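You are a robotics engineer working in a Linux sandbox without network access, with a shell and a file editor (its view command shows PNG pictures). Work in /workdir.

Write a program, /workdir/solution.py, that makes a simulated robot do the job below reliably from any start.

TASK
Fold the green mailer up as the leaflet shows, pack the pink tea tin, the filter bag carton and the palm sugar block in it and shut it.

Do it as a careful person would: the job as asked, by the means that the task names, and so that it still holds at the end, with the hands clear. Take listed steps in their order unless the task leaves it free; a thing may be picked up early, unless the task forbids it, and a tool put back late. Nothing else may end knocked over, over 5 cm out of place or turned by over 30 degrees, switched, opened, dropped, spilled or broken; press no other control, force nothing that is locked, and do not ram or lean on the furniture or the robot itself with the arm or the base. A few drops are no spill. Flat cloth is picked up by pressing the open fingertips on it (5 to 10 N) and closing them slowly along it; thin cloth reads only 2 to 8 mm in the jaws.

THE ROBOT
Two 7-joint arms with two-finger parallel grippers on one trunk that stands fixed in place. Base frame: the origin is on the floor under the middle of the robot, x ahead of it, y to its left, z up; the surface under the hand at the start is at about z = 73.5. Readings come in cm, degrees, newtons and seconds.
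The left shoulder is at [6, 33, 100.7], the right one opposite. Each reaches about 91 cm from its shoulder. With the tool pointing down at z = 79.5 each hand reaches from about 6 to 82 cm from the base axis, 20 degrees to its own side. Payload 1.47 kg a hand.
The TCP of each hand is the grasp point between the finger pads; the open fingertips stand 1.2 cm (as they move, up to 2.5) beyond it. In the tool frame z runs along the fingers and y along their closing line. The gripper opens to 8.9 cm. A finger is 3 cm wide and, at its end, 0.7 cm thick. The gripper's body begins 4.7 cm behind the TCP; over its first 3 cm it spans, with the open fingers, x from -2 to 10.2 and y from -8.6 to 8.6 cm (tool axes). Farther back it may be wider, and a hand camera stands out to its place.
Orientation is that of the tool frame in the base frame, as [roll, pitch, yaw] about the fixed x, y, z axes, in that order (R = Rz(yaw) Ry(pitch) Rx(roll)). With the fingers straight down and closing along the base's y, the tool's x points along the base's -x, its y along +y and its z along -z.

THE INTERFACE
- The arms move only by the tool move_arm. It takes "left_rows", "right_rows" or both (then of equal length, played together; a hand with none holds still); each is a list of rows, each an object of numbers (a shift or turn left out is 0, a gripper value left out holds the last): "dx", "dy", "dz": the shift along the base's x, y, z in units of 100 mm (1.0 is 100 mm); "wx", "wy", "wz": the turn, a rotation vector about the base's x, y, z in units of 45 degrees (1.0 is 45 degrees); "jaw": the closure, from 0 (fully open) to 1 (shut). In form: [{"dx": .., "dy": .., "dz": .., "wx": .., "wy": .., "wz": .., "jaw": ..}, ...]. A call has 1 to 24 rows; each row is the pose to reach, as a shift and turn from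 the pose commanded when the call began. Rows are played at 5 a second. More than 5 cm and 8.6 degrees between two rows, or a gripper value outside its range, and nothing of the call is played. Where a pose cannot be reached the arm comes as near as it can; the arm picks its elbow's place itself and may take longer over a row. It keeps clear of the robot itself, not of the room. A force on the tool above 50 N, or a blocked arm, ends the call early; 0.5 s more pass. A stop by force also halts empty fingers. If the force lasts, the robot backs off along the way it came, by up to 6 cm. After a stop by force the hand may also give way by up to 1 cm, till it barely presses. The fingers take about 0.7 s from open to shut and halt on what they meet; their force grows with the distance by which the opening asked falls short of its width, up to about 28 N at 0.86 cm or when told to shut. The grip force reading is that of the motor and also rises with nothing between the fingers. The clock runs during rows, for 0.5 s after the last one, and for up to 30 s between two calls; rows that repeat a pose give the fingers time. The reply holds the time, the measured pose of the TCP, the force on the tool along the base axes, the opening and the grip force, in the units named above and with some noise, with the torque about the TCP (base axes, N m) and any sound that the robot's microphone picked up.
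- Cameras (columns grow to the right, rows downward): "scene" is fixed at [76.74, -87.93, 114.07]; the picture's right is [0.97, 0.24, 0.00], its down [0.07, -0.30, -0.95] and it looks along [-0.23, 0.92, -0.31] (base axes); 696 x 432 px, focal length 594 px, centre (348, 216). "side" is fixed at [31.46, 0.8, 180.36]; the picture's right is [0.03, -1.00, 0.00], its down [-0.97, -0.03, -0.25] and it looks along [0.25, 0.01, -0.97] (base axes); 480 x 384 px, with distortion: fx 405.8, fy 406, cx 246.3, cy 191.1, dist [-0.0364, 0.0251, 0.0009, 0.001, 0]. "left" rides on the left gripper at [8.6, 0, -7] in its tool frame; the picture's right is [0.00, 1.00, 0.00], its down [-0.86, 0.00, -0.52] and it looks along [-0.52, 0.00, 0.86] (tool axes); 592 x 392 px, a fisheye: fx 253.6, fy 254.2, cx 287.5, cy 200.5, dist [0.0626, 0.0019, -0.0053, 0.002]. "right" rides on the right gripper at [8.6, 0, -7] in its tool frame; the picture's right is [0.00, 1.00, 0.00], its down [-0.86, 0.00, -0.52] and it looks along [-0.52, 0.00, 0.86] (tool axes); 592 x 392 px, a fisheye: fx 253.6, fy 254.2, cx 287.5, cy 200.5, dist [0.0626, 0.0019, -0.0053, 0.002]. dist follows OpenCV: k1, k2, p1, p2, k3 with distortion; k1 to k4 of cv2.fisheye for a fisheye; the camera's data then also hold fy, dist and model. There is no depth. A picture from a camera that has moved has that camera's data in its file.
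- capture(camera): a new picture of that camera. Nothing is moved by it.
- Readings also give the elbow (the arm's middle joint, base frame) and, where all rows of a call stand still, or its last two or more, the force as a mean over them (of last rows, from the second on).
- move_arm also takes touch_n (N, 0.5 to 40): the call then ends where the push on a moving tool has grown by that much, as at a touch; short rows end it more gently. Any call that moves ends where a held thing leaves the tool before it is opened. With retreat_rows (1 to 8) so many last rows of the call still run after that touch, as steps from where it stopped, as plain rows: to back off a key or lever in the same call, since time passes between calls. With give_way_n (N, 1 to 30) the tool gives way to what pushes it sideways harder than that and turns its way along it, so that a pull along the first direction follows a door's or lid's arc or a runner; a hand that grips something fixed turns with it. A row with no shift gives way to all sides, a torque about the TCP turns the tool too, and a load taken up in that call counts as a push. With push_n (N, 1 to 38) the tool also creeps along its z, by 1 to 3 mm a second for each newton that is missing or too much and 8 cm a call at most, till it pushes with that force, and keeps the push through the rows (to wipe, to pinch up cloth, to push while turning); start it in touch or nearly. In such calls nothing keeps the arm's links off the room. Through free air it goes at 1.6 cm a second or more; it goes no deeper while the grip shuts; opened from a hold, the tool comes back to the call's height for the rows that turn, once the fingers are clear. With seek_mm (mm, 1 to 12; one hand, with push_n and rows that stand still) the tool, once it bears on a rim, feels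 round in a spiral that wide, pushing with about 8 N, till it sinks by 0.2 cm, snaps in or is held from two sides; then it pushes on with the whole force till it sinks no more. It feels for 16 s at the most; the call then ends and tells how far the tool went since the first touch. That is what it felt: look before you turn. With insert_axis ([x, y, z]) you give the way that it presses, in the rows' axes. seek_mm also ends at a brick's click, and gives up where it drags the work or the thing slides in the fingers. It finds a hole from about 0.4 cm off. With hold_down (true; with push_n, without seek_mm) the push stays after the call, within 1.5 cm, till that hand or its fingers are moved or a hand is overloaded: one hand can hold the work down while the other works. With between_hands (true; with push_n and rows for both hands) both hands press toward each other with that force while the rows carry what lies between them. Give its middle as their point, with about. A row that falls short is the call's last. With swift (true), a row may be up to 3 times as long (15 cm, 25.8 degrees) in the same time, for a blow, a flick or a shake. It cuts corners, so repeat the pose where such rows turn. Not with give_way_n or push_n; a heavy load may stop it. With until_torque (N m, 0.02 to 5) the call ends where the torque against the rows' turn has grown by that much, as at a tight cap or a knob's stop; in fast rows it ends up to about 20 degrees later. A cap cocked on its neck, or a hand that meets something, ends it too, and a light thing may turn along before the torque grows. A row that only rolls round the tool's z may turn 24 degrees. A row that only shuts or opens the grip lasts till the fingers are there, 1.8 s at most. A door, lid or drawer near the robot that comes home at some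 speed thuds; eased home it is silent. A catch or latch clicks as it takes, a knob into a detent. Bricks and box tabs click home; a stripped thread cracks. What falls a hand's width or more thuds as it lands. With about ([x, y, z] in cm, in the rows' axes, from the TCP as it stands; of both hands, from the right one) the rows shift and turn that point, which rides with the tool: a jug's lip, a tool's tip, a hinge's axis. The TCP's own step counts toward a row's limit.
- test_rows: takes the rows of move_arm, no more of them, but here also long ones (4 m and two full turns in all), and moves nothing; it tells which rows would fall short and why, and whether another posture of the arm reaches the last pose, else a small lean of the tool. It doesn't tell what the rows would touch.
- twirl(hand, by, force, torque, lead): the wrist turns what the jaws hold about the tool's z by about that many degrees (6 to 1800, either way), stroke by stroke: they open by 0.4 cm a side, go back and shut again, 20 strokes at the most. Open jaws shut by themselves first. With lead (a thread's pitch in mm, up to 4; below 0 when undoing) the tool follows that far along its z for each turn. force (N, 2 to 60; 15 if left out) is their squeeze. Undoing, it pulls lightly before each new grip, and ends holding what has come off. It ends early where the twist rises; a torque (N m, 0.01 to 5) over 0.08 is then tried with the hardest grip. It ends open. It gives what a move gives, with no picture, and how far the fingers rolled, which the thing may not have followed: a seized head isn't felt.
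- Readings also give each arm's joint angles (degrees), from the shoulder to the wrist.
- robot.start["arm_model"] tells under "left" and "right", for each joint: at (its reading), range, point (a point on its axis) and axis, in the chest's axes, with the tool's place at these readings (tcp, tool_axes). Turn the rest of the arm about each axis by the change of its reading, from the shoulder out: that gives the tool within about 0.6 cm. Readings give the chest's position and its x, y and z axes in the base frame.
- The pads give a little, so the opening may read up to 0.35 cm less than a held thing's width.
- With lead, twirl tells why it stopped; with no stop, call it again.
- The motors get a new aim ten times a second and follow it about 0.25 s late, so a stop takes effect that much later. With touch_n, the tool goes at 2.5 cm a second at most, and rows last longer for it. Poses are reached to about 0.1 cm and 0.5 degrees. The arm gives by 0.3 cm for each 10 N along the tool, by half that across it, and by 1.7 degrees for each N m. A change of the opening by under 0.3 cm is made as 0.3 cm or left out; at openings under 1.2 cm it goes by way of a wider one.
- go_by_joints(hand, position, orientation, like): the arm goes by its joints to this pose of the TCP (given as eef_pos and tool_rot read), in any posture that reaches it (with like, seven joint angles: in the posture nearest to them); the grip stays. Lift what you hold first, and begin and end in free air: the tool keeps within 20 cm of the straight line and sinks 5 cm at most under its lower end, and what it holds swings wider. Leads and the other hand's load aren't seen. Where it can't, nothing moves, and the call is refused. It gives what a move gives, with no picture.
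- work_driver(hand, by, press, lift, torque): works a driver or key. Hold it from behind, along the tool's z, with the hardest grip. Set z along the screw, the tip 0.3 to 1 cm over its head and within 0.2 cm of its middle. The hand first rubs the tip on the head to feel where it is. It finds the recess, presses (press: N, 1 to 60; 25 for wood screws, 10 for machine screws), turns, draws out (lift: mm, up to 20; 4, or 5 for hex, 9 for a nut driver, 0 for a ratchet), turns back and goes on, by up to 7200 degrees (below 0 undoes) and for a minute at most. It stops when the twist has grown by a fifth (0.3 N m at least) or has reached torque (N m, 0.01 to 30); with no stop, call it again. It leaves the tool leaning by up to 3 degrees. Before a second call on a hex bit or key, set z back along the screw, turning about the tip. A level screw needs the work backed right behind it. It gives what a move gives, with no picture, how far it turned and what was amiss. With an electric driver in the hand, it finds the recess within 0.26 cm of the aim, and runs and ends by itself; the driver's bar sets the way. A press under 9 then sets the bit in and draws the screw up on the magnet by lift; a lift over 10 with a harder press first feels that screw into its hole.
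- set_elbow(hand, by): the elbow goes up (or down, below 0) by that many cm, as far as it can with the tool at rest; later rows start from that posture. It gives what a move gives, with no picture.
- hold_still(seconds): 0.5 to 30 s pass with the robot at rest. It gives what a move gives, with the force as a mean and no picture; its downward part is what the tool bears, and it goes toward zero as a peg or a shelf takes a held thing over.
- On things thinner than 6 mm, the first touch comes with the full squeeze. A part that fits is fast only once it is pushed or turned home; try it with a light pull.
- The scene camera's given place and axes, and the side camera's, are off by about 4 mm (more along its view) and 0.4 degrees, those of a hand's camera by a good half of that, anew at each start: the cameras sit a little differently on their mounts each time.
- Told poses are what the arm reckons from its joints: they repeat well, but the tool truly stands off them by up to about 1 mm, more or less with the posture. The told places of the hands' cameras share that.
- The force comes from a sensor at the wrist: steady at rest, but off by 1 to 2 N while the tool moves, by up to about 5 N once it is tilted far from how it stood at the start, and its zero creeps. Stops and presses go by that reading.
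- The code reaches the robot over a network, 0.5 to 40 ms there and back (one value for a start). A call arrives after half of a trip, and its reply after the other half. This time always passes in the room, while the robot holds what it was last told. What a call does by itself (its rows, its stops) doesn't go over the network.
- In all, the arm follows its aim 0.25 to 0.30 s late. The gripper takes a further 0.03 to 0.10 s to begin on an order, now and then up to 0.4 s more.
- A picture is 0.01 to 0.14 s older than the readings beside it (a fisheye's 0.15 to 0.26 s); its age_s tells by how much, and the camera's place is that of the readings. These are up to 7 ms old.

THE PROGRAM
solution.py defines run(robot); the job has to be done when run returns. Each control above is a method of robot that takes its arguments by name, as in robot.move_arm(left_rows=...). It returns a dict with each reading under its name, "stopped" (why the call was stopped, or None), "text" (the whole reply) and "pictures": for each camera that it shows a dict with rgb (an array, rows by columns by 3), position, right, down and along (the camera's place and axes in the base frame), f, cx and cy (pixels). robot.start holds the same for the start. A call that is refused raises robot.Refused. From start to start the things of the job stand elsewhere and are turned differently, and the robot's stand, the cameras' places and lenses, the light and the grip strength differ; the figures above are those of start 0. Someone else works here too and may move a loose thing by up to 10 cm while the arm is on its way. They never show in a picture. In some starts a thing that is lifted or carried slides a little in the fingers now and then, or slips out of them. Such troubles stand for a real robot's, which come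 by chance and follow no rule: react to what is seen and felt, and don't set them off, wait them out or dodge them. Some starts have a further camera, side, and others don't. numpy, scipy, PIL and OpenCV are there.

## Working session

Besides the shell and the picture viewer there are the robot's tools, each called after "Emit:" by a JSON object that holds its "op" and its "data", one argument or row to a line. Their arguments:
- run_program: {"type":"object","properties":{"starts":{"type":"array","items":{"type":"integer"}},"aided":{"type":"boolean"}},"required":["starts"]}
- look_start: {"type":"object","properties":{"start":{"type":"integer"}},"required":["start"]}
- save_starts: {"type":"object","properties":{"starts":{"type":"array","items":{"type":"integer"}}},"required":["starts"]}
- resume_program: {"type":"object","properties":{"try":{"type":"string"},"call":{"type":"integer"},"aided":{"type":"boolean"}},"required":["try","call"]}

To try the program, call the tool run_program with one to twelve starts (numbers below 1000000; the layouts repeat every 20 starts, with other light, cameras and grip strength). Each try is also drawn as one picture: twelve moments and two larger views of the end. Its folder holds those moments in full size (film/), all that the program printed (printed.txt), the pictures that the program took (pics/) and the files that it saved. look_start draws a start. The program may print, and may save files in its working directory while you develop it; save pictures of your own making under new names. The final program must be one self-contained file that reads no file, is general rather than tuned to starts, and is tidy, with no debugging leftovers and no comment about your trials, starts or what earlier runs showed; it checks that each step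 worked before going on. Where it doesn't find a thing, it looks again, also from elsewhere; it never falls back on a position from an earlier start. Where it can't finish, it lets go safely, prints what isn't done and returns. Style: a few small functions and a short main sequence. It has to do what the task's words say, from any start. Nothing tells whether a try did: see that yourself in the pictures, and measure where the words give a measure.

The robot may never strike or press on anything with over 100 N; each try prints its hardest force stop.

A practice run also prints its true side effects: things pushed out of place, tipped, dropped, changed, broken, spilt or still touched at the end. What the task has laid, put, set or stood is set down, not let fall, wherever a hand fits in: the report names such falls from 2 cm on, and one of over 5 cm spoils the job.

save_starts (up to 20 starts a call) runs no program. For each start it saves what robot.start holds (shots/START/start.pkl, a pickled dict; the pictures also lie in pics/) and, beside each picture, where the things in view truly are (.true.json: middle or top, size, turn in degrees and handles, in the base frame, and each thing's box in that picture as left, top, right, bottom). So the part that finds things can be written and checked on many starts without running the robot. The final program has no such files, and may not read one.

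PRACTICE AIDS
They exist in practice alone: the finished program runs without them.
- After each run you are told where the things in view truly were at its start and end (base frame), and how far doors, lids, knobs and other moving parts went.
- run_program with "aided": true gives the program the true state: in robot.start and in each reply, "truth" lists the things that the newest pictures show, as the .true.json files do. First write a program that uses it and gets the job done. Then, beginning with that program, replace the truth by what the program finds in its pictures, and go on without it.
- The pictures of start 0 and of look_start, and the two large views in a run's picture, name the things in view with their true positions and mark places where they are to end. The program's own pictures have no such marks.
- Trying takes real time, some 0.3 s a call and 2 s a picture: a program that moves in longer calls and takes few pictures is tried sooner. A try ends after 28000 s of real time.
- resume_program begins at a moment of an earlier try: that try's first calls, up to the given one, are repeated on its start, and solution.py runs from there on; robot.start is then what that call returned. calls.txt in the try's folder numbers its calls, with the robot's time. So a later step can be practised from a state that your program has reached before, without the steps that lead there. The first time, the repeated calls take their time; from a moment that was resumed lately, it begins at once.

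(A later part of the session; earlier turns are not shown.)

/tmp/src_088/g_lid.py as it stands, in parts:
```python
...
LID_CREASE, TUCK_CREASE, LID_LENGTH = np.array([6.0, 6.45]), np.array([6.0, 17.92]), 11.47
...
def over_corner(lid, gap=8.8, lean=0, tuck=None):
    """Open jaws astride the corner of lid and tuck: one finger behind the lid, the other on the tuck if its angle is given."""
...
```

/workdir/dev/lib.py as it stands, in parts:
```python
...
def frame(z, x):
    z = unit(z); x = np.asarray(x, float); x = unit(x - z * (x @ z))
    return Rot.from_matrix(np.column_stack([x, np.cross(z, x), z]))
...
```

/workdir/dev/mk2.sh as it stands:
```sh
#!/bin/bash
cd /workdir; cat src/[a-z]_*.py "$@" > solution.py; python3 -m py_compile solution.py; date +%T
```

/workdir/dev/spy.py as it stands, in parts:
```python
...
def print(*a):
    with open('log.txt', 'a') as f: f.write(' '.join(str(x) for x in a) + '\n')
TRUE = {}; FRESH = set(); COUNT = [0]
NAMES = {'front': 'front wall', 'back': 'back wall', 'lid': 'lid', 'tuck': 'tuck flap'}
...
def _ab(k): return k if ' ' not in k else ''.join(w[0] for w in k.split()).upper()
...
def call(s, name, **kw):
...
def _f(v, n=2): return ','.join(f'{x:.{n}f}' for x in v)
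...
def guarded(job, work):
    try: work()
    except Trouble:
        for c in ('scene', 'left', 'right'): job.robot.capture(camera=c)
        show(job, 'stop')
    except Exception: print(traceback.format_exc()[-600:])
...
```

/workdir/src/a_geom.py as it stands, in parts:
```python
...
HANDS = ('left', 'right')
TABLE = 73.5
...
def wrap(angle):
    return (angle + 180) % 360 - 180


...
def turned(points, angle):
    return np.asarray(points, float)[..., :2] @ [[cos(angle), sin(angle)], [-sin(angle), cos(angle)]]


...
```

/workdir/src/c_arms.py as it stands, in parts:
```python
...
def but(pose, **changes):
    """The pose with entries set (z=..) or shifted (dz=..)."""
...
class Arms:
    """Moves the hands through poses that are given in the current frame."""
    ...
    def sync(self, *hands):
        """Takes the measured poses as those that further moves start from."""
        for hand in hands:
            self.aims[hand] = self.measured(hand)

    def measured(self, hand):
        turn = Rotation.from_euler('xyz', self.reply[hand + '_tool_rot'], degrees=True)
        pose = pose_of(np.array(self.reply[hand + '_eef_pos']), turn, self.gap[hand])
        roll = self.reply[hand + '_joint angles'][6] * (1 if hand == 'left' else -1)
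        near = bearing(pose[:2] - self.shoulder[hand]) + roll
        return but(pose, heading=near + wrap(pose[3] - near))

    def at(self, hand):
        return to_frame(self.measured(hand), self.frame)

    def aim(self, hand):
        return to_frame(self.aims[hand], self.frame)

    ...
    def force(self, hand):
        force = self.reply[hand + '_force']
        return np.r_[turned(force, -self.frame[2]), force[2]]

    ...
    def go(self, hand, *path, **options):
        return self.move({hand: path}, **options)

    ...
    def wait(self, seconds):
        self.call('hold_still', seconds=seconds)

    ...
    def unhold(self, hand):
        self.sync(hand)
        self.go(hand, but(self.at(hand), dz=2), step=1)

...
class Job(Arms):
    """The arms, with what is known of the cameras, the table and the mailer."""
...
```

View /tmp/m.png

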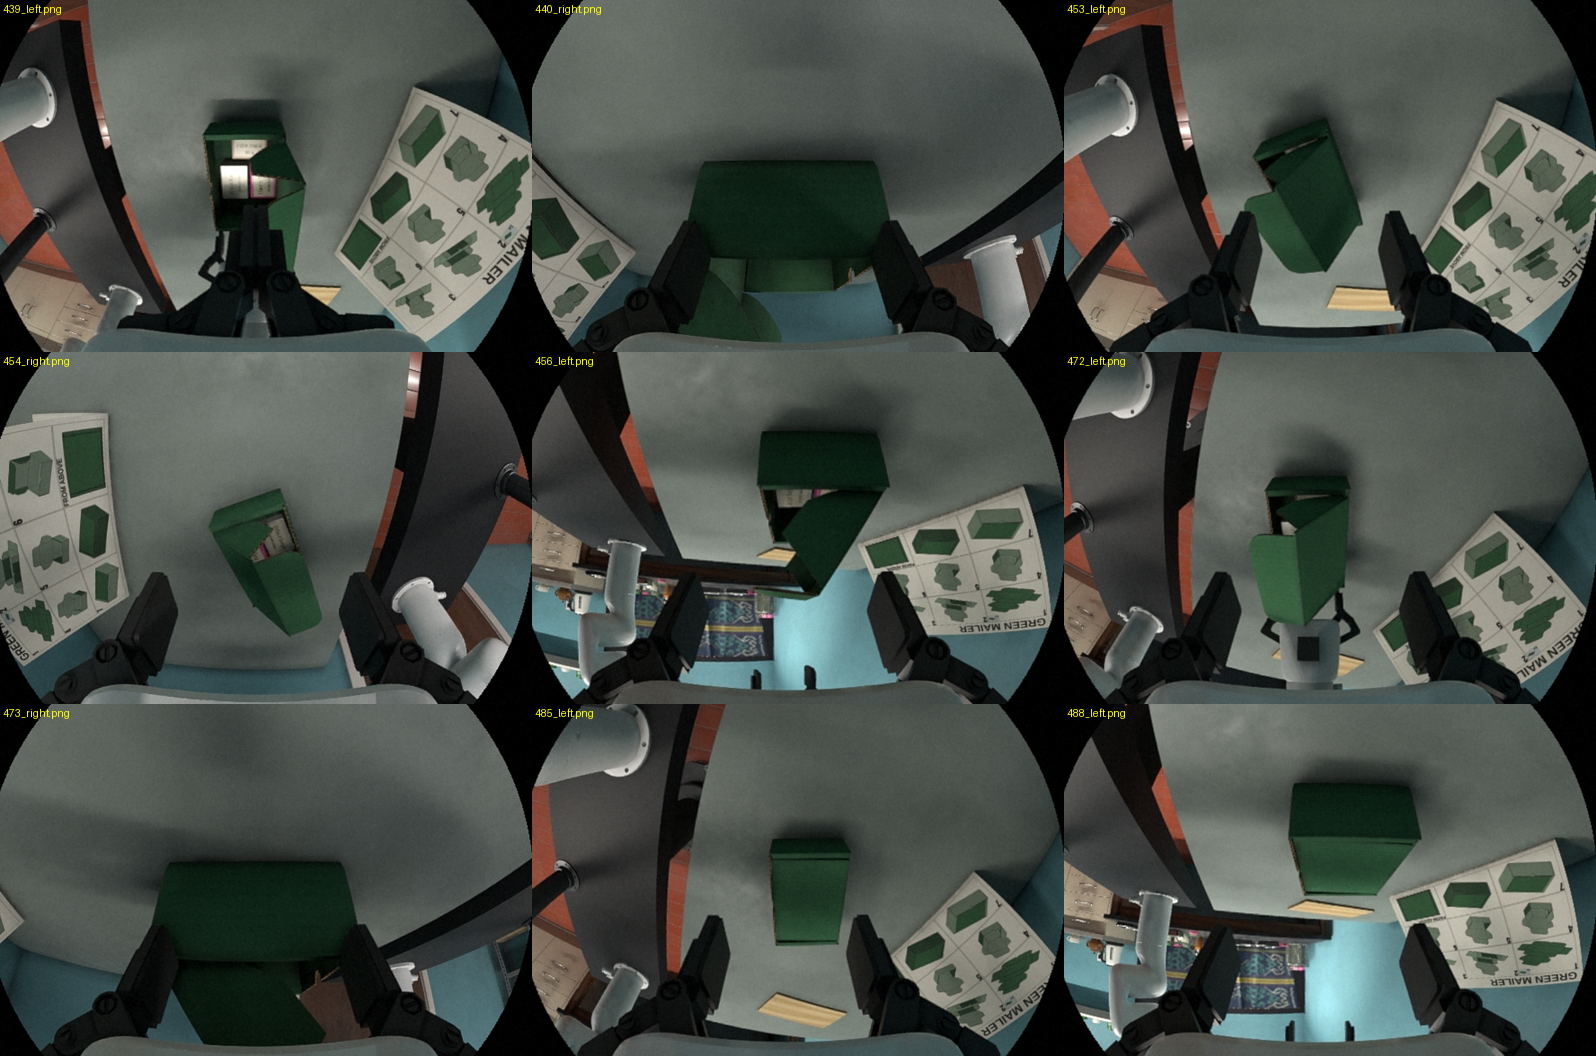

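View /workdir/runs/089_start103/film/10_676s.png

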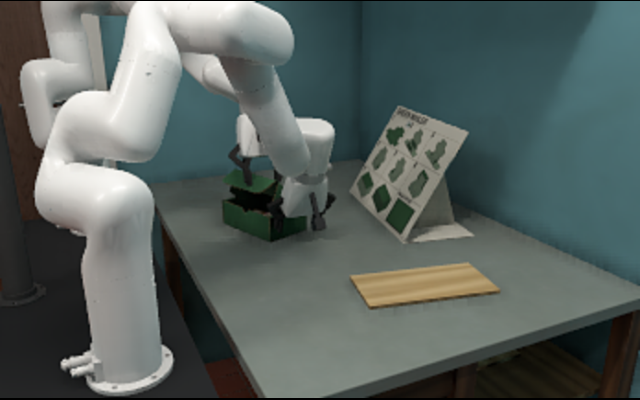

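```bash
cd /workdir && sed -n 76,120p dev/spy.py; echo ----; cat dev/f2.py; cat dev/lgn.sh
```

```text
def traced(job, *names, hands=HANDS):
    _move = Arms.move
    def move(s, *a, **k):
        r = _move(s, *a, **k)
        keep = s.reply['text']; FRESH.clear()
        for c in ('scene', 'left', 'right'): s.call('capture', camera=c)
        s.reply['text'] = keep
        print(f"#{COUNT[0]} {s.reply['time']:.0f}s L{traceback.extract_stack()[-3].lineno}", *[f"{h[0].upper()}[{_f(s.at(h)[:3])}] F[{_f(s.force(h), 0)}] o{s.reply[h + '_opening']:.1f}" for h in hands], *[f"{_ab(k)}={TRUE[NAMES[k]]['now']}" for k in names if NAMES[k] in FRESH])
        return r
    Arms.move = move
def goods_line(stale=False):
    m = TRUE['green mailer']
    return ' '.join(f"{n[:2]}[{_f(turned(np.subtract(TRUE[n]['centre'][:2], m['centre'][:2]), -m['yaw']), 1)} {wrap(2 * (TRUE[n]['yaw'] - m['yaw'] - 90 * GOODS[n]['across'])) / 2:.0f} z{TRUE[n]['foot_top_z'][0] - 73.5:.1f}-{TRUE[n]['foot_top_z'][1] - 73.5:.1f}]" for n in GOODS if (n in FRESH or stale and n in TRUE) and abs(TRUE[n]['centre'][1] - m['centre'][1]) < 20) + f" box{m['centre'][:2]},{m['yaw']}"
def traced_goods(job):
    _move = Arms.move
    def move(s, *a, **k):
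        r = _move(s, *a, **k)
        keep = s.reply['text']; FRESH.clear()
        for c in ('left', 'right'): s.call('capture', camera=c)
        s.reply['text'] = keep
        print(f"#{COUNT[0]} {s.reply['time']:.0f}s {traceback.extract_stack()[-3].name}", f"R[{_f(s.at('right')[:3])}] F[{_f(s.force('right'), 0)}] o{s.reply['right_opening']:.1f}", goods_line())
        return r
    Arms.move = move
----
_attempt = attempt
def attempt(job, step, *d):
    job.share = getattr(job, 'share', 0)
    try: r = _attempt(job, step, *d)
    except Exception: print('CRASH', traceback.format_exc()[-900:]); return False
    if step is survey: print('room', {k: np.round(v, 1).tolist() for k, v in job.room.items()})
    if step is calibrate: print('cal', round(job.share, 2), versus(job))
    if step is fold_wing and d[0] == 'left': folds(job, 'wings', 'tuck', 'lid', 'left wing', 'right wing')
    if step in (pack, make_room) and r: print('  goods', goods_line(True))
    if step is shut or not r: folds(job, 'END', *NAMES)
    job.views = job.views if COUNT[0] else []
    save(job); print(f"step {step.__name__} {' '.join(d)} {r} #{COUNT[0]}")
    return r
_back_off = back_off
def back_off(job):
    for c in ('scene', 'left', 'right'): job.call('capture', camera=c)
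    show(job, 'stop'); _back_off(job)
_drag, _push = drag, push
def drag(job, good, place, goal, turn):
    print('   drag', _f(place, 1), '>', _f(goal, 1), round(turn), '|', goods_line(True)); _drag(job, good, place, goal, turn)
def push(job, good, place, goal):
    print('   push', _f(place, 1), '>', _f(goal, 1), '|', goods_line(True)); return _push(job, good, place, goal)
#!/bin/bash
cd /workdir; date +%T; for d in $(ls -d runs/* | sort -V | tail -${1:-1}); do echo "== $d"; cat $d/log.txt 2>/dev/null | grep -E "${2:-.}" | cut -c1-${3:-200}; done
```

```bash
cd /workdir && cat > dev/t_shut.py <<'EOF'
_fit = fit
LASTSHARE = [0]
def fit(views, colour, *a, **k):
    r = _fit(views, colour, *a, **k)
    if colour == 'card': LASTSHARE[0] = r[1]
    return r
Job.share = property(lambda s: LASTSHARE[0], lambda s, v: None)
_shut = shut
def shut(job):
    _move = Arms.move
    def move(s, *a, **k):
        r = _move(s, *a, **k)
        keep = s.reply['text']; FRESH.clear()
        for c in ('scene', 'left'): s.call('capture', camera=c)
        s.reply['text'] = keep; m = TRUE['green mailer']
        print(f"  T#{COUNT[0]} {s.reply['time']:.0f}s", *[f"{h[0].upper()}[{_f(s.at(h)[:3])}] F[{_f(s.force(h), 0)}]" for h in HANDS], *[f"{_ab(k)}={TRUE[NAMES[k]]['now']}" for k in ('lid', 'tuck', 'left wing', 'right wing') if NAMES[k] in FRESH], f"err[{_f(turned(s.frame[:2] - m['centre'][:2], -s.frame[2]))} {wrap(s.frame[2] - m['yaw']):.1f}]")
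        return r
    Arms.move = move
    try: _shut(job)
    finally: Arms.move = _move
shut.__name__ = 'shut'
EOF
dev/mk2.sh dev/spy.py dev/f2.py dev/t_shut.py
```

```text
21:37:40
```

Emit:
{"op": "run_program", "data": {
  "starts": [103,105],
  "aided": true
}}

```text
start 103: the program ran to its end; ended at 672 s after 430 calls; force stops 0; side effects: none; picture: runs/090_start103/film.png
truly, at the start (base frame, cm): green mailer middle [40.2, 10.9, 73.6], turned -47.0 degrees; pink tea tin middle [54.0, -26.8, 75.4], turned -98.0 degrees; green mailer inside top [40.5, 11.2, 73.8], turned -47.0 degrees; filter bag carton middle [62.8, -28.6, 75.3], turned -107.0 degrees; palm sugar block middle [71.6, -30.4, 75.3], turned -99.0 degrees; order board middle [62.8, -28.6, 73.9], turned -102.0 degrees; green mailer front wall middle [33.6, 4.7, 73.6], turned to 0.0 degrees (shut 90.0, open 0.0); green mailer right front ear middle [41.7, -3.7, 73.6], turned to -0.0 degrees (shut 90.0, open 0.0); green mailer right inner wall middle [53.5, -3.2, 73.6], turned to 0.0 degrees (shut 90.0, open 0.0); green mailer back wall middle [46.8, 17.1, 73.6], turned to -0.0 degrees (shut 90.0, open 0.0); green mailer left outer wall middle [31.6, 20.0, 73.6], turned to -0.0 degrees (shut 90.0, open 0.0); green mailer left front ear middle [25.7, 13.2, 73.6], turned to -0.0 degrees (shut 90.0, open 0.0); green mailer right outer wall middle [48.8, 1.8, 73.6], turned to -0.0 degrees (shut 90.0, open 0.0); green mailer right wall top middle [51.2, -0.7, 73.6], turned to 0.0 degrees (shut 90.0, open 0.0); green mailer left wall top middle [29.2, 22.5, 73.6], turned to 0.0 degrees (shut 90.0, open 0.0); green mailer left back ear middle [38.7, 25.5, 73.6],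 turned to 0.0 degrees (shut 90.0, open 0.0)
truly, at the end (base frame, cm): green mailer middle [48.4, 15.0, 73.6], turned -92.0 degrees; pink tea tin middle [51.5, 13.8, 74.8], turned 88.0 degrees; green mailer inside top [48.8, 15.0, 73.8], turned -92.0 degrees; filter bag carton middle [45.9, 13.6, 74.7], turned 88.0 degrees; palm sugar block middle [48.9, 20.5, 74.7], turned -1.0 degrees; green mailer right wall top middle [48.1, 6.0, 79.9], turned to 92.4 degrees (shut 90.0, open 0.0); green mailer left wall top middle [48.7, 24.0, 79.9], turned to 92.4 degrees (shut 90.0, open 0.0); green mailer right lid wing middle [48.2, 6.7, 77.4], turned to 89.0 degrees (shut 90.0, open 0.0); green mailer left lid wing middle [48.7, 23.1, 77.4], turned to 91.3 degrees (shut 90.0, open 0.0); green mailer right outer wall middle [48.0, 5.6, 76.8], turned to 89.6 degrees (shut 90.0, open 0.0); green mailer right front ear middle [44.8, 6.1, 76.7], turned to 89.5 degrees (shut 90.0, open 0.0); green mailer left outer wall middle [48.7, 24.3, 76.8], turned to 89.6 degrees (shut 90.0, open 0.0); green mailer left front ear middle [45.4, 24.1, 76.7], turned to 89.5 degrees (shut 90.0, open 0.0); green mailer right inner wall middle [48.1, 6.3, 76.8], turned to 86.9 degrees (shut 90.0, open 0.0); green mailer left inner wall middle [48.7, 23.6, 76.8], turned to 86.9 degrees (shut 90.0, open 0.0); green mailer lid middle [48.4, 15.0, 79.8], turned to 91.0 degrees (shut 90.0, open 0.0)
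truly, parts that move: green mailer front wall turns from 90 (shut) to 0 (open) degrees: 0 at the start, 0 to 152.8 on the way, 89.4 at the end; green mailer right front ear turns from 90 (shut) to 0 (open) degrees: -0 at the start, -50.9 to 152 on the way, 89.5 at the end; green mailer right inner wall turns from 90 (shut) to 0 (open) degrees: 0 at the start, 0 to 109.8 on the way, 86.9 at the end; green mailer back wall turns from 90 (shut) to 0 (open) degrees: -0 at the start, -0 to 152.8 on the way, 91 at the end; green mailer left outer wall turns from 90 (shut) to 0 (open) degrees: -0 at the start, -0.3 to 90.4 on the way, 89.6 at the end; green mailer left front ear turns from 90 (shut) to 0 (open) degrees: -0 at the start, -50.9 to 151.1 on the way, 89.5 at the end; green mailer right outer wall turns from 90 (shut) to 0 (open) degrees: -0 at the start, -0 to 90.4 on the way, 89.6 at the end; green mailer right wall top turns from 90 (shut) to 0 (open) degrees: 0 at the start, -0.1 to 98.1 on the way, 92.4 at the end

start 105: the program ran to its end; ended at 649 s after 426 calls; force stops 0; side effects: none; picture: runs/090_start105/film.png
truly, at the start (base frame, cm): green mailer middle [47.3, 8.8, 73.6], turned -111.0 degrees; pink tea tin middle [69.1, -17.5, 75.4], turned 171.0 degrees; green mailer inside top [47.7, 8.6, 73.8], turned -111.0 degrees; filter bag carton middle [67.1, -26.3, 75.3], turned 162.0 degrees; palm sugar block middle [65.2, -35.0, 75.3], turned 170.0 degrees; green mailer front wall middle [38.9, 12.0, 73.6], turned to 0.0 degrees (shut 90.0, open 0.0); green mailer left front ear middle [43.1, 22.8, 73.6], turned to -0.0 degrees (shut 90.0, open 0.0); green mailer left outer wall middle [51.8, 20.4, 73.6],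 turned to -0.0 degrees (shut 90.0, open 0.0); green mailer left wall top middle [53.0, 23.7, 73.6], turned to 0.0 degrees (shut 90.0, open 0.0); green mailer back wall middle [55.8, 5.5, 73.6], turned to -0.0 degrees (shut 90.0, open 0.0); green mailer left inner wall middle [54.2, 26.9, 73.6], turned to 0.0 degrees (shut 90.0, open 0.0); green mailer left back ear middle [59.8, 16.4, 73.6], turned to 0.0 degrees (shut 90.0, open 0.0); green mailer right front ear middle [34.8, 1.1, 73.6], turned to -0.0 degrees (shut 90.0, open 0.0); green mailer right outer wall middle [42.8, -2.9, 73.6], turned to -0.0 degrees (shut 90.0, open 0.0); green mailer right wall top middle [41.6, -6.2, 73.6], turned to 0.0 degrees (shut 90.0, open 0.0); green mailer right back ear middle [51.5, -5.3, 73.6], turned to 0.0 degrees (shut 90.0, open 0.0)
truly, at the end (base frame, cm): green mailer middle [49.3, 16.6, 73.6], turned -92.0 degrees; pink tea tin middle [52.4, 15.3, 74.8], turned -92.0 degrees; green mailer inside top [49.7, 16.6, 73.8], turned -92.0 degrees; filter bag carton middle [47.0, 15.3, 74.7], turned -92.0 degrees; palm sugar block middle [49.8, 21.8, 74.7], turned -3.0 degrees; green mailer right wall top middle [49.0, 7.6, 79.9], turned to 92.4 degrees (shut 90.0, open 0.0); green mailer left wall top middle [49.5, 25.6, 79.9], turned to 92.3 degrees (shut 90.0, open 0.0); green mailer right lid wing middle [49.1, 8.3, 77.4], turned to 89.0 degrees (shut 90.0, open 0.0); green mailer left lid wing middle [49.6, 24.8, 77.4], turned to 89.0 degrees (shut 90.0, open 0.0); green mailer right front ear middle [45.7, 7.7, 76.7], turned to 89.5 degrees (shut 90.0, open 0.0); green mailer right outer wall middle [49.0, 7.2, 76.8], turned to 89.6 degrees (shut 90.0, open 0.0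); green mailer left outer wall middle [49.5, 25.9, 76.8], turned to 89.6 degrees (shut 90.0, open 0.0); green mailer right inner wall middle [49.0, 7.9, 76.8], turned to 87.0 degrees (shut 90.0, open 0.0); green mailer left front ear middle [46.2, 25.7, 76.7], turned to 89.5 degrees (shut 90.0, open 0.0); green mailer left inner wall middle [49.5, 25.2, 76.8], turned to 87.1 degrees (shut 90.0, open 0.0); green mailer lid middle [49.3, 16.6, 79.8], turned to 90.8 degrees (shut 90.0, open 0.0)
truly, parts that move: green mailer front wall turns from 90 (shut) to 0 (open) degrees: 0 at the start, 0 to 150.8 on the way, 89.5 at the end; green mailer left front ear turns from 90 (shut) to 0 (open) degrees: -0 at the start, -43.5 to 149.9 on the way, 89.5 at the end; green mailer left outer wall turns from 90 (shut) to 0 (open) degrees: -0 at the start, -0 to 90.4 on the way, 89.6 at the end; green mailer left wall top turns from 90 (shut) to 0 (open) degrees: 0 at the start, -0.5 to 97 on the way, 92.3 at the end; green mailer back wall turns from 90 (shut) to 0 (open) degrees: -0 at the start, -0 to 153.3 on the way, 90.9 at the end; green mailer left inner wall turns from 90 (shut) to 0 (open) degrees: 0 at the start, 0 to 110 on the way, 87.1 at the end; green mailer left back ear turns from 90 (shut) to 0 (open) degrees: 0 at the start, -47.8 to 154.6 on the way, 89.5 at the end; green mailer right front ear turns from 90 (shut) to 0 (open) degrees: -0 at the start, -43.5 to 148.8 on the way, 89.5 at the end
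```

```bash
cd /workdir && dev/lgn.sh 2 "TROUBLE|CRASH|False|   f |Not done|END|T#|wings|shut|stand_by.*lid|check_fold|raise_back" 190 | grep -v "heard: click"
```

```text
21:46:32
== runs/090_start103
#64 94s check_fold [45.6,9.7,-2.3] q0.73 err[-0.08,0.14 -0.3] front=35/32.4
#71 112s check_fold [45.7,9.7,-2.3] q0.98 err[-0.09,0.11 -0.3] front=93/89.1
#92 140s check_fold [46.0,9.2,-3.2] q0.64 err[0.24,-0.23 -0.2] back=15/12.9 LFE=-20/-25.5
#100 158s check_fold [45.9,8.7,-4.8] q0.92 err[-0.00,-0.14 0.2] back=89/88.5
step raise_back  True #100
   wings tuck=61.2 lid=-3.9 LW=91.4 RW=86.0
  T#378 631s L[-14.75,2.99,27.92] F[-1,0,0] R[3.93,-5.73,27.92] F[0,-0,-0] lid=-3.9 tuck=61.2 LW=91.4 RW=86.0 err[0.17,-0.13 -0.5]
#382 634s stand_by [48.2,14.8,-92.2] q0.91 err[0.01,0.11 -0.2] lid=-4/-3.9
  T#385 637s L[-11.86,1.85,27.96] F[-1,0,0] R[12.93,-1.03,13.06] F[-0,-0,0] lid=-3.9 tuck=61.2 LW=91.4 RW=86.0 err[0.01,0.11 -0.2]
  T#390 638s L[-11.94,1.82,27.96] F[-1,0,0] R[10.30,-0.05,6.80] F[-0,0,-0] lid=-3.9 tuck=61.2 LW=91.4 RW=86.0 err[0.07,0.13 -0.3]
  T#393 640s L[-11.92,1.79,27.97] F[-1,0,0] R[10.03,0.10,6.04] F[0,-3,15] lid=-3.8 tuck=61.2 LW=91.3 RW=86.0 err[0.18,-0.07 -0.3]
#395 640s shut [48.3,14.9,-92.0] q0.88 err[0.05,0.02 -0.0]
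  T#398 645s L[4.55,-5.28,11.96] F[-1,1,3] R[10.16,-0.02,6.01] F[2,-4,18] lid=51.0 tuck=61.2 LW=91.3 RW=88.9 err[0.05,0.02 -0.0]
  T#401 647s L[4.53,-2.92,11.26] F[-0,-3,4] R[10.16,-0.01,6.00] F[2,-3,17] lid=56.7 tuck=109.9 LW=91.3 RW=88.9 err[0.05,0.02 -0.0]
  T#404 649s L[4.57,-5.49,9.84] F[0,2,3] R[10.17,0.03,5.97] F[2,-4,18] lid=68.7 tuck=103.6 LW=91.3 RW=89.0 err[0.15,-0.08 -0.0]
  T#407 652s L[4.53,-5.99,6.75] F[-1,1,2] R[10.16,0.04,5.96] F[2,-4,18] lid=91.0 tuck=88.6 RW=89.1 err[0.15,-0.08 -0.0]
  T#411 660s L[4.53,-6.06,14.71] F[-1,0,0] R[10.16,0.06,5.96] F[1,-3,17] lid=91.0 tuck=88.6 RW=89.1 err[0.15,-0.08 -0.0]
  T#414 661s L[4.54,-6.03,14.73] F[-1,0,0] R[10.48,-0.17,6.84] F[-1,-0,0] lid=91.0 tuck=88.6 RW=89.0 err[0.15,-0.08 -0.0]
  T#417 663s L[4.52,-6.06,27.97] F[-0,0,0] R[10.53,-0.20,27.96] F[0,0,0] lid=91.0 tuck=88.6 RW=89.0 err[0.15,-0.08 -0.0]
#421 666s stand_by [48.2,14.9,-92.2] q0.85 err[0.07,-0.20 -0.2] lid=90/91.0
  T#424 669s L[-15.01,-2.90,16.01] F[-1,1,1] R[14.04,-2.86,28.02] F[-0,0,0] lid=91.0 tuck=88.6 LW=91.3 err[0.07,-0.20 -0.2]
#425 669s shut [48.3,15.0,-92.7] q0.87 err[-0.01,-0.06 -0.7] lid=91/91.0
  T#428 671s L[-14.98,-3.18,28.00] F[-1,0,0] R[14.15,-2.88,28.01] F[-0,-0,0] lid=91.0 LW=91.3 RW=89.0 err[-0.01,-0.06 -0.7]
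   END lid=91.0 LFE=89.5 LW=91.3 LO=89.6 LT=92.4 LI=86.9 RFE=89.5 RW=89.0 RO=89.6 RT=92.4 RI=86.9
step shut  True #430
The mailer is folded, packed and shut.
== runs/090_start105
#65 92s check_fold [53.3,10.3,-0.1] q0.80 err[0.00,0.18 -0.1] front=35/33.1
#72 110s check_fold [53.6,10.3,0.5] q0.93 err[0.16,0.12 -0.5] front=90/87.9
#94 139s check_fold [53.9,9.7,-0.6] q0.70 err[0.51,-0.26 -0.6] back=14/12.5
#102 157s check_fold [53.6,9.7,-0.8] q0.91 err[0.19,-0.06 0.2] back=89/88.2
step raise_back  True #102
   wings tuck=60.6 lid=-3.7 LW=88.8 RW=87.3
  T#374 610s L[-14.82,2.99,28.02] F[-0,-0,0] R[4.12,-5.71,28.07] F[0,1,0] lid=-3.7 tuck=60.6 LW=88.8 RW=87.3 err[-0.12,-0.11 -0.8]
#378 612s stand_by [49.0,16.4,-91.2] q0.87 err[-0.01,0.10 -0.2] lid=-4/-3.7
  T#381 615s L[-12.09,1.94,27.97] F[-0,0,0] R[13.05,-1.11,12.95] F[-0,0,0] lid=-3.7 tuck=60.6 LW=88.8 RW=87.3 err[-0.01,0.10 -0.2]
  T#386 616s L[-12.12,1.81,27.98] F[0,-0,0] R[10.34,-0.03,6.69] F[-0,0,0] lid=-3.7 tuck=60.6 LW=88.8 RW=87.3 err[-0.01,0.13 -0.6]
  T#389 618s L[-12.09,1.79,28.00] F[0,-0,0] R[10.19,-0.01,6.05] F[2,-4,16] lid=-3.7 tuck=60.6 LW=88.8 RW=87.3 err[-0.01,0.13 -0.6]
#391 618s shut [49.0,16.5,-91.3] q0.89 err[-0.09,0.11 -0.3]
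  T#394 623s L[4.52,-5.37,11.91] F[-0,1,3] R[10.25,-0.01,6.00] F[4,-5,19] lid=51.5 tuck=60.8 LW=88.8 RW=88.9 err[0.01,0.11 -0.3]
  T#397 625s L[4.48,-2.93,11.24] F[1,-4,4] R[10.21,0.10,6.00] F[2,-3,17] lid=58.0 tuck=107.6 LW=88.8 RW=88.9 err[0.01,0.01 -0.3]
  T#400 628s L[4.50,-5.51,9.76] F[0,1,1] R[10.14,0.20,5.98] F[2,-3,18] lid=70.8 tuck=102.5 LW=88.8 RW=89.0 err[0.11,-0.28 0.7]
  T#403 631s L[4.52,-6.00,6.82] F[-0,0,2] R[10.14,0.20,5.97] F[2,-2,18] lid=90.8 tuck=88.8 RW=89.1 err[0.11,-0.28 0.7]
  T#407 639s L[4.48,-5.96,14.80] F[-0,-0,0] R[10.13,0.21,5.97] F[2,-2,18] lid=90.8 tuck=88.8 RW=89.1 err[0.11,-0.28 0.7]
  T#410 640s L[4.47,-5.94,14.75] F[-0,-0,0] R[10.48,-0.13,6.67] F[-0,1,0] lid=90.8 tuck=88.8 RW=89.0 err[0.11,-0.28 0.7]
  T#413 641s L[4.52,-5.98,28.03] F[0,0,0] R[10.50,-0.08,27.98] F[-0,1,-0] lid=90.8 tuck=88.8 RW=89.0 err[0.11,-0.28 0.7]
#417 645s stand_by [49.3,16.6,-91.8] q0.85 err[0.02,-0.03 0.2] lid=90/90.8
  T#420 647s L[-14.97,-2.98,16.03] F[0,-0,0] R[14.08,-3.12,27.99] F[0,1,0] lid=90.8 tuck=88.8 LW=89.0 err[0.02,-0.03 0.2]
#421 647s shut [49.3,16.6,-92.2] q0.87 err[0.03,0.01 -0.2] lid=94/90.8
  T#424 649s L[-14.95,-3.17,28.02] F[0,-0,0] R[14.08,-3.07,27.97] F[-0,1,0] lid=90.8 LW=89.0 RW=89.0 err[0.03,0.01 -0.2]
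   END lid=90.8 LFE=89.5 LW=89.0 LO=89.6 LT=92.3 LI=87.1 RFE=89.5 RW=89.0 RO=89.6 RT=92.4 RI=87.0
step shut  True #426
The mailer is folded, packed and shut.
```

```bash
cd /workdir && cat > dev/t_r103.py <<'EOF'
def run(robot):
    robot.start = {'chest position': [0, 0, 100.7], **robot.start}
    job = Job(robot)
    job.gap['left'] = 8.8; job.sync('left')
    here, want = job.measured('left'), over_corner(55)
    yaw = wrap(here[3] - want[3]); job.frame = np.r_[here[:2] - turned(want[:2], yaw), yaw, TABLE]
    def look(tag):
        FRESH.clear()
        for c in ('scene', 'left', 'right'): job.call('capture', camera=c)
        m = TRUE['green mailer']; s = job
        print(tag, f"{s.reply['time']:.0f}s", *[f"{h[0].upper()}[{_f(s.at(h)[:3])}] F[{_f(s.force(h), 0)}]" for h in HANDS], *[f"{_ab(k)}={TRUE[NAMES[k]]['now']}" for k in ('lid', 'tuck', 'left wing', 'right wing') if NAMES[k] in FRESH], f"err[{_f(turned(s.frame[:2] - m['centre'][:2], -s.frame[2]))} {wrap(s.frame[2] - m['yaw']):.1f}]")
    def work():
        look('start')
        job.go('left', *[over_corner(55, tuck=tuck) for tuck in (65, 75, 85, 95, 104, 112)]); look('curl')
        job.go('left', *[over_corner(lid, tuck=112) for lid in (58, 61, 64, 68)]); look('68')
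        job.go('left', over_corner(68, 6, 15), over_corner(72, 7)); look('72')
        for lid in (75, 78, 81, 84, 86, 88, 90, 92):
            job.go('left', over_corner(lid, 7)); look(lid)
    guarded(job, work)
EOF
dev/mk2.sh dev/spy.py dev/t_r103.py
```

```text
21:46:50
```

Emit:
{"op": "resume_program", "data": {
  "try": "089_start103",
  "call": 394,
  "aided": true
}}

```text
start 103: the program ran to its end; ended at 675 s after 47 calls; force stops 0; side effects: mailer lid is still touched; mailer right side is still touched; mailer right roll is still touched; picture: runs/091_start103/film.png
truly, at the start (base frame, cm): green mailer middle [40.2, 10.9, 73.6], turned -47.0 degrees; pink tea tin middle [54.0, -26.8, 75.4], turned -98.0 degrees; green mailer inside top [40.5, 11.2, 73.8], turned -47.0 degrees; filter bag carton middle [62.8, -28.6, 75.3], turned -107.0 degrees; palm sugar block middle [71.6, -30.4, 75.3], turned -99.0 degrees; order board middle [62.8, -28.6, 73.9], turned -102.0 degrees; green mailer front wall middle [33.6, 4.7, 73.6], turned to 0.0 degrees (shut 90.0, open 0.0); green mailer right front ear middle [41.7, -3.7, 73.6], turned to -0.0 degrees (shut 90.0, open 0.0); green mailer right inner wall middle [53.5, -3.2, 73.6], turned to 0.0 degrees (shut 90.0, open 0.0); green mailer back wall middle [46.8, 17.1, 73.6], turned to -0.0 degrees (shut 90.0, open 0.0); green mailer left outer wall middle [31.6, 20.0, 73.6], turned to -0.0 degrees (shut 90.0, open 0.0); green mailer left front ear middle [25.7, 13.2, 73.6], turned to -0.0 degrees (shut 90.0, open 0.0); green mailer right outer wall middle [48.8, 1.8, 73.6], turned to -0.0 degrees (shut 90.0, open 0.0); green mailer right wall top middle [51.2, -0.7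, 73.6], turned to 0.0 degrees (shut 90.0, open 0.0); green mailer left wall top middle [29.2, 22.5, 73.6], turned to 0.0 degrees (shut 90.0, open 0.0); green mailer left back ear middle [38.7, 25.5, 73.6], turned to 0.0 degrees (shut 90.0, open 0.0)
truly, at the end (base frame, cm): green mailer middle [49.9, 15.3, 73.6], turned -90.0 degrees; pink tea tin middle [53.0, 14.2, 74.8], turned 90.0 degrees; green mailer inside top [50.3, 15.3, 73.8], turned -90.0 degrees; filter bag carton middle [47.7, 13.9, 74.7], turned 89.0 degrees; palm sugar block middle [50.6, 20.7, 74.7], turned -1.0 degrees; green mailer right wall top middle [49.9, 6.4, 79.9], turned to 92.5 degrees (shut 90.0, open 0.0); green mailer right outer wall middle [49.9, 6.0, 76.8], turned to 90.4 degrees (shut 90.0, open 0.0); green mailer right lid wing middle [50.0, 7.1, 77.4], turned to 89.1 degrees (shut 90.0, open 0.0); green mailer right inner wall middle [49.9, 6.7, 76.8], turned to 86.8 degrees (shut 90.0, open 0.0); green mailer right front ear middle [46.6, 6.3, 76.7], turned to 90.0 degrees (shut 90.0, open 0.0); green mailer right back ear middle [53.1, 6.3, 76.6], turned to 90.1 degrees (shut 90.0, open 0.0); green mailer front wall middle [44.0, 15.3, 76.8], turned to 89.3 degrees (shut 90.0, open 0.0); green mailer tuck flap middle [44.3, 15.3, 76.7], turned to 88.3 degrees (shut 90.0, open 0.0); green mailer lid middle [50.0, 15.3, 79.7], turned to 91.3 degrees (shut 90.0, open 0.0); green mailer back wall middle [55.8, 15.3, 76.8], turned to 91.0 degrees (shut 90.0, open 0.0); green mailer left front ear middle [46.7, 24.3, 76.7], turned to 89.5 degrees (shut 90.0, open 0.0)
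truly, parts that move: green mailer front wall turns from 90 (shut) to 0 (open) degrees: 0 at the start, 0 to 153 on the way, 89.3 at the end; green mailer right front ear turns from 90 (shut) to 0 (open) degrees: -0 at the start, -51.8 to 152.5 on the way, 90 at the end; green mailer right inner wall turns from 90 (shut) to 0 (open) degrees: 0 at the start, 0 to 109.8 on the way, 86.8 at the end; green mailer back wall turns from 90 (shut) to 0 (open) degrees: -0 at the start, -0 to 152.6 on the way, 91 at the end; green mailer left outer wall turns from 90 (shut) to 0 (open) degrees: -0 at the start, -0.1 to 90.4 on the way, 89.6 at the end; green mailer left front ear turns from 90 (shut) to 0 (open) degrees: -0 at the start, -51.8 to 151.6 on the way, 89.5 at the end; green mailer right outer wall turns from 90 (shut) to 0 (open) degrees: -0 at the start, -0 to 90.4 on the way, 90.4 at the end; green mailer right wall top turns from 90 (shut) to 0 (open) degrees: 0 at the start, 0 to 98 on the way, 92.5 at the end
```

```bash
cd /workdir && dev/lgn.sh 1 . 200
```

```text
21:53:59
== runs/091_start103
start 661s L[4.50,-5.25,11.91] F[0,2,2] R[10.20,0.16,5.98] F[3,-5,17] lid=51.8 tuck=60.6 LW=90.8 RW=88.9 err[0.14,-0.00 -1.3]
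curl 664s L[4.49,-2.89,11.11] F[-0,-3,4] R[10.15,0.24,5.96] F[3,-3,17] lid=58.5 tuck=107.7 LW=90.8 RW=89.0 err[0.14,-0.10 -0.3]
68 665s L[4.32,-3.66,8.98] F[-2,-2,2] R[10.06,0.38,5.90] F[1,-2,17] lid=70.1 tuck=102.7 LW=90.7 RW=89.0 err[0.24,-0.40 -0.3]
72 667s L[4.55,-5.42,9.63] F[-2,1,3] R[10.07,0.38,5.88] F[1,-1,17] lid=71.8 tuck=102.1 LW=90.7 RW=89.0 err[0.24,-0.40 -0.3]
75 668s L[4.55,-5.63,9.11] F[0,1,2] R[10.07,0.38,5.88] F[1,-2,17] lid=74.8 tuck=101.1 LW=90.7 RW=89.0 err[0.24,-0.40 -0.3]
78 669s L[4.51,-5.73,8.65] F[0,1,2] R[10.07,0.39,5.88] F[1,-2,17] lid=78.0 tuck=99.3 LW=90.7 RW=89.1 err[0.24,-0.40 -0.3]
81 670s L[4.49,-5.83,8.30] F[-0,1,2] R[10.07,0.39,5.88] F[1,-2,17] lid=80.7 tuck=97.6 LW=90.7 RW=89.1 err[0.24,-0.40 -0.3]
84 671s L[4.52,-5.90,7.84] F[-1,1,2] R[10.07,0.38,5.87] F[1,-1,17] lid=83.5 tuck=95.6 LW=90.7 RW=89.1 err[0.24,-0.40 -0.3]
86 672s L[4.52,-5.90,7.55] F[-2,-0,2] R[10.07,0.38,5.87] F[1,-1,17] lid=85.6 tuck=93.8 LW=90.7 RW=89.1 err[0.24,-0.40 -0.3]
88 673s L[4.51,-5.90,7.27] F[-1,1,2] R[10.07,0.38,5.87] F[2,-2,17] lid=87.5 tuck=92.0 LW=90.7 RW=89.1 err[0.24,-0.40 -0.3]
90 674s L[4.50,-5.94,7.01] F[-0,1,2] R[10.07,0.38,5.87] F[1,-1,17] lid=89.4 tuck=90.3 RW=89.1 err[0.24,-0.40 -0.3]
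92 675s L[4.50,-5.96,6.69] F[-1,0,3] R[10.07,0.38,5.87] F[1,-2,17] lid=91.3 tuck=88.3 RW=89.1 err[0.24,-0.40 -0.3]
```

```bash
cd /workdir && cat > dev/t_r103b.py <<'EOF'
def run(robot):
    robot.start = {'chest position': [0, 0, 100.7], **robot.start}
    job = Job(robot)
    job.gap['left'] = 7; job.sync('left')
    here, want = job.measured('left'), over_corner(72, 7)
    yaw = wrap(here[3] - want[3]); job.frame = np.r_[here[:2] - turned(want[:2], yaw), yaw, TABLE]
    def look(tag):
        FRESH.clear()
        for c in ('scene', 'left', 'right'): job.call('capture', camera=c)
        m = TRUE['green mailer']; s = job
        print(tag, f"{s.reply['time']:.0f}s", *[f"{h[0].upper()}[{_f(s.at(h)[:3])}] F[{_f(s.force(h), 0)}]" for h in HANDS], *[f"{_ab(k)}={TRUE[NAMES[k]]['now']}" for k in ('lid', 'tuck', 'front', 'left wing', 'right wing') if NAMES[k] in FRESH], f"err[{_f(turned(s.frame[:2] - m['centre'][:2], -s.frame[2]))} {wrap(s.frame[2] - m['yaw']):.1f}]")
    def work():
        look('start')
        for lid in (75, 78, 81, 84, 86, 88, 90, 92):
            job.go('left', over_corner(lid, 7)); look(lid)
    guarded(job, work)
EOF
dev/mk2.sh dev/spy.py dev/t_r103b.py
```

```text
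21:54:32
```

Emit:
{"op": "resume_program", "data": {
  "try": "089_start103",
  "call": 396,
  "aided": true
}}

```text
start 103: the program ran to its end; ended at 676 s after 36 calls; force stops 0; side effects: mailer lid is still touched; mailer right side is still touched; picture: runs/092_start103/film.png
truly, at the start (base frame, cm): green mailer middle [40.2, 10.9, 73.6], turned -47.0 degrees; pink tea tin middle [54.0, -26.8, 75.4], turned -98.0 degrees; green mailer inside top [40.5, 11.2, 73.8], turned -47.0 degrees; filter bag carton middle [62.8, -28.6, 75.3], turned -107.0 degrees; palm sugar block middle [71.6, -30.4, 75.3], turned -99.0 degrees; order board middle [62.8, -28.6, 73.9], turned -102.0 degrees; green mailer front wall middle [33.6, 4.7, 73.6], turned to 0.0 degrees (shut 90.0, open 0.0); green mailer right front ear middle [41.7, -3.7, 73.6], turned to -0.0 degrees (shut 90.0, open 0.0); green mailer right inner wall middle [53.5, -3.2, 73.6], turned to 0.0 degrees (shut 90.0, open 0.0); green mailer back wall middle [46.8, 17.1, 73.6], turned to -0.0 degrees (shut 90.0, open 0.0); green mailer left outer wall middle [31.6, 20.0, 73.6], turned to -0.0 degrees (shut 90.0, open 0.0); green mailer left front ear middle [25.7, 13.2, 73.6], turned to -0.0 degrees (shut 90.0, open 0.0); green mailer right outer wall middle [48.8, 1.8, 73.6], turned to -0.0 degrees (shut 90.0, open 0.0); green mailer right wall top middle [51.2, -0.7, 73.6], turned to 0.0 degrees (shut 90.0, open 0.0); green mailer left wall top middle [29.2, 22.5, 73.6], turned to 0.0 degrees (shut 90.0, open 0.0); green mailer left back ear middle [38.7, 25.5, 73.6], turned to 0.0 degrees (shut 90.0, open 0.0)
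truly, at the end (base frame, cm): green mailer middle [46.4, 17.0, 73.6], turned -69.0 degrees; pink tea tin middle [49.6, 16.9, 74.8], turned 112.0 degrees; green mailer inside top [46.7, 17.1, 73.8], turned -69.0 degrees; filter bag carton middle [44.6, 14.7, 74.7], turned 112.0 degrees; palm sugar block middle [45.2, 22.3, 74.7], turned 20.0 degrees; green mailer right outer wall middle [49.7, 8.3, 76.8], turned to 89.6 degrees (shut 90.0, open 0.0); green mailer right wall top middle [49.6, 8.6, 79.9], turned to 91.9 degrees (shut 90.0, open 0.0); green mailer right lid wing middle [49.1, 9.2, 78.0], turned to 88.9 degrees (shut 90.0, open 0.0); green mailer lid middle [46.4, 17.0, 80.3], turned to 85.0 degrees (shut 90.0, open 0.0); green mailer tuck flap middle [39.5, 14.3, 78.4], turned to 57.3 degrees (shut 90.0, open 0.0); green mailer front wall middle [40.9, 14.9, 76.8], turned to 90.0 degrees (shut 90.0, open 0.0); green mailer back wall middle [51.8, 19.1, 76.8], turned to 91.2 degrees (shut 90.0, open 0.0); green mailer left lid wing middle [43.2, 24.5, 78.0], turned to 90.7 degrees (shut 90.0, open 0.0); green mailer left wall top middle [43.1, 25.4, 79.9], turned to 92.4 degrees (shut 90.0, open 0.0); green mailer left inner wall middle [43.3, 25.0, 76.8], turned to 86.9 degrees (shut 90.0, open 0.0); mailer leaflet middle [84.5, 10.4, 86.8], turned -101.0 degrees
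truly, parts that move: green mailer front wall turns from 90 (shut) to 0 (open) degrees: 0 at the start, 0 to 90 on the way, 90 at the end; green mailer right front ear turns from 90 (shut) to 0 (open) degrees: -0 at the start, -0 to -0 on the way, -0 at the end; green mailer right inner wall turns from 90 (shut) to 0 (open) degrees: 0 at the start, 0 to 86.8 on the way, 86.8 at the end; green mailer back wall turns from 90 (shut) to 0 (open) degrees: -0 at the start, -0 to 91.2 on the way, 91.2 at the end; green mailer left outer wall turns from 90 (shut) to 0 (open) degrees: -0 at the start, -0 to 89.6 on the way, 89.6 at the end; green mailer left front ear turns from 90 (shut) to 0 (open) degrees: -0 at the start, -0 to 89.5 on the way, 89.5 at the end; green mailer right outer wall turns from 90 (shut) to 0 (open) degrees: -0 at the start, -0 to 90.4 on the way, 89.6 at the end; green mailer right wall top turns from 90 (shut) to 0 (open) degrees: 0 at the start, 0 to 92.6 on the way, 91.9 at the end
```

```bash
cd /workdir && dev/lgn.sh 1 . 200; ls runs/092*/pics | head -12
```

```text
21:55:21
== runs/092_start103
start 666s L[4.50,-5.51,10.64] F[-1,6,15] R[10.07,-0.58,5.91] F[1,-2,17] lid=61.6 tuck=98.0 front=85.0 LW=90.8 RW=89.0 err[0.29,0.46 0.1]
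75 668s L[4.42,-6.34,8.46] F[-1,2,7] R[10.41,-0.98,3.69] F[2,1,1] lid=60.8 tuck=97.7 front=88.6 LW=90.7 RW=89.0 err[1.49,4.96 -22.9]
78 669s L[4.45,-6.34,8.29] F[-0,2,11] R[10.38,-0.94,3.61] F[2,1,1] lid=60.8 tuck=97.9 front=88.8 LW=90.7 RW=89.0 err[1.49,4.96 -22.9]
81 670s L[4.38,-6.75,7.31] F[-1,-1,3] R[10.31,-0.99,3.60] F[-0,0,0] lid=69.8 tuck=89.8 front=90.0 LW=90.7 RW=89.0 err[1.79,4.86 -21.9]
84 672s L[4.42,-6.86,6.92] F[-1,-0,3] R[10.33,-0.97,3.61] F[-0,0,0] lid=80.3 tuck=61.1 front=90.0 LW=90.7 RW=88.9 err[1.89,4.36 -20.9]
86 673s L[4.45,-5.92,7.65] F[-1,-1,2] R[10.36,-0.95,3.61] F[0,0,1] lid=79.4 tuck=60.6 front=90.0 LW=90.7 RW=88.9 err[1.99,3.95 -20.9]
88 674s L[4.48,-5.92,7.35] F[-1,-0,3] R[10.35,-0.95,3.61] F[0,0,0] lid=82.1 tuck=60.6 front=90.0 LW=90.7 RW=88.9 err[1.99,3.95 -20.9]
90 675s L[4.46,-5.94,7.07] F[-0,-0,3] R[10.35,-0.95,3.61] F[0,0,0] lid=84.6 tuck=60.4 front=90.0 LW=90.7 RW=88.9 err[1.99,3.95 -20.9]
92 676s L[4.48,-5.89,6.88] F[-0,1,4] R[10.35,-0.95,3.61] F[0,0,0] lid=85.0 tuck=57.3 front=90.0 LW=90.7 RW=88.9 err[1.99,3.95 -20.9]
446_scene.json
446_scene.png
447_left.json
447_left.png
448_right.json
448_right.png
450_scene.json
450_scene.png
451_left.json
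451_left.png
452_right.json
452_right.png
```

```bash
cd /workdir && cat > dev/t_r103.py <<'EOF'
def run(robot):
    robot.start = {'chest position': [0, 0, 100.7], **robot.start}
    job = Job(robot)
    job.gap['left'] = 8.8; job.sync('left')
    here, want = job.measured('left'), over_corner(55)
    yaw = wrap(here[3] - want[3]); job.frame = np.r_[here[:2] - turned(want[:2], yaw), yaw, TABLE]
    def look(tag):
        FRESH.clear()
        for c in ('scene', 'left'): job.call('capture', camera=c)
        m = TRUE['green mailer']; s = job; L, T = TRUE['lid']['now'], TRUE['tuck flap']['now']
        print(tag, f"{s.reply['time']:.0f}s", *[f"{h[0].upper()}[{_f(s.at(h)[:3])}] F[{_f(s.force(h), 0)}]" for h in HANDS[:1]], 'o', s.reply['left_opening'], round(s.gap['left'], 2), L, T, 'tip', _f(LID_CREASE + turned([0, 11.47], L) + turned([0, 5.63], L + T)), f"err[{_f(turned(s.frame[:2] - m['centre'][:2], -s.frame[2]))} {wrap(s.frame[2] - m['yaw']):.1f}]")
    def work():
        look('start')
        for top in (112, 118, 124):
            job.go('left', *[over_corner(53, tuck=tuck) for tuck in np.linspace(65, top, 6)]); look(f'curl {top}')
            for lid in (56, 58.5):
                job.go('left', over_corner(lid, tuck=top)); look(lid)
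            if top < 124:
                job.go('left', *[over_corner(lid, tuck=top) for lid in (55, 52)], over_corner(53, tuck=80), over_corner(53)); look('back')
        job.go('left', *[over_corner(lid, tuck=top) for lid in (61, 64, 68)]); look('68')
        job.go('left', over_corner(68, 6, 15), over_corner(72, 7)); look('72')
        job.go('left', *[over_corner(lid, 7) for lid in (75, 78, 81, 84, 86, 88, 90, 91, 92)]); look('92')
        job.wait(5)
        job.go('left', but(job.aim('left'), dz=1), but(job.aim('left'), dz=8), step=1); job.unhold('right'); look('free')
        job.wait(30); look('30s')
    guarded(job, work)
EOF
dev/mk2.sh dev/spy.py dev/t_r103.py
```

```text
21:56:09
```

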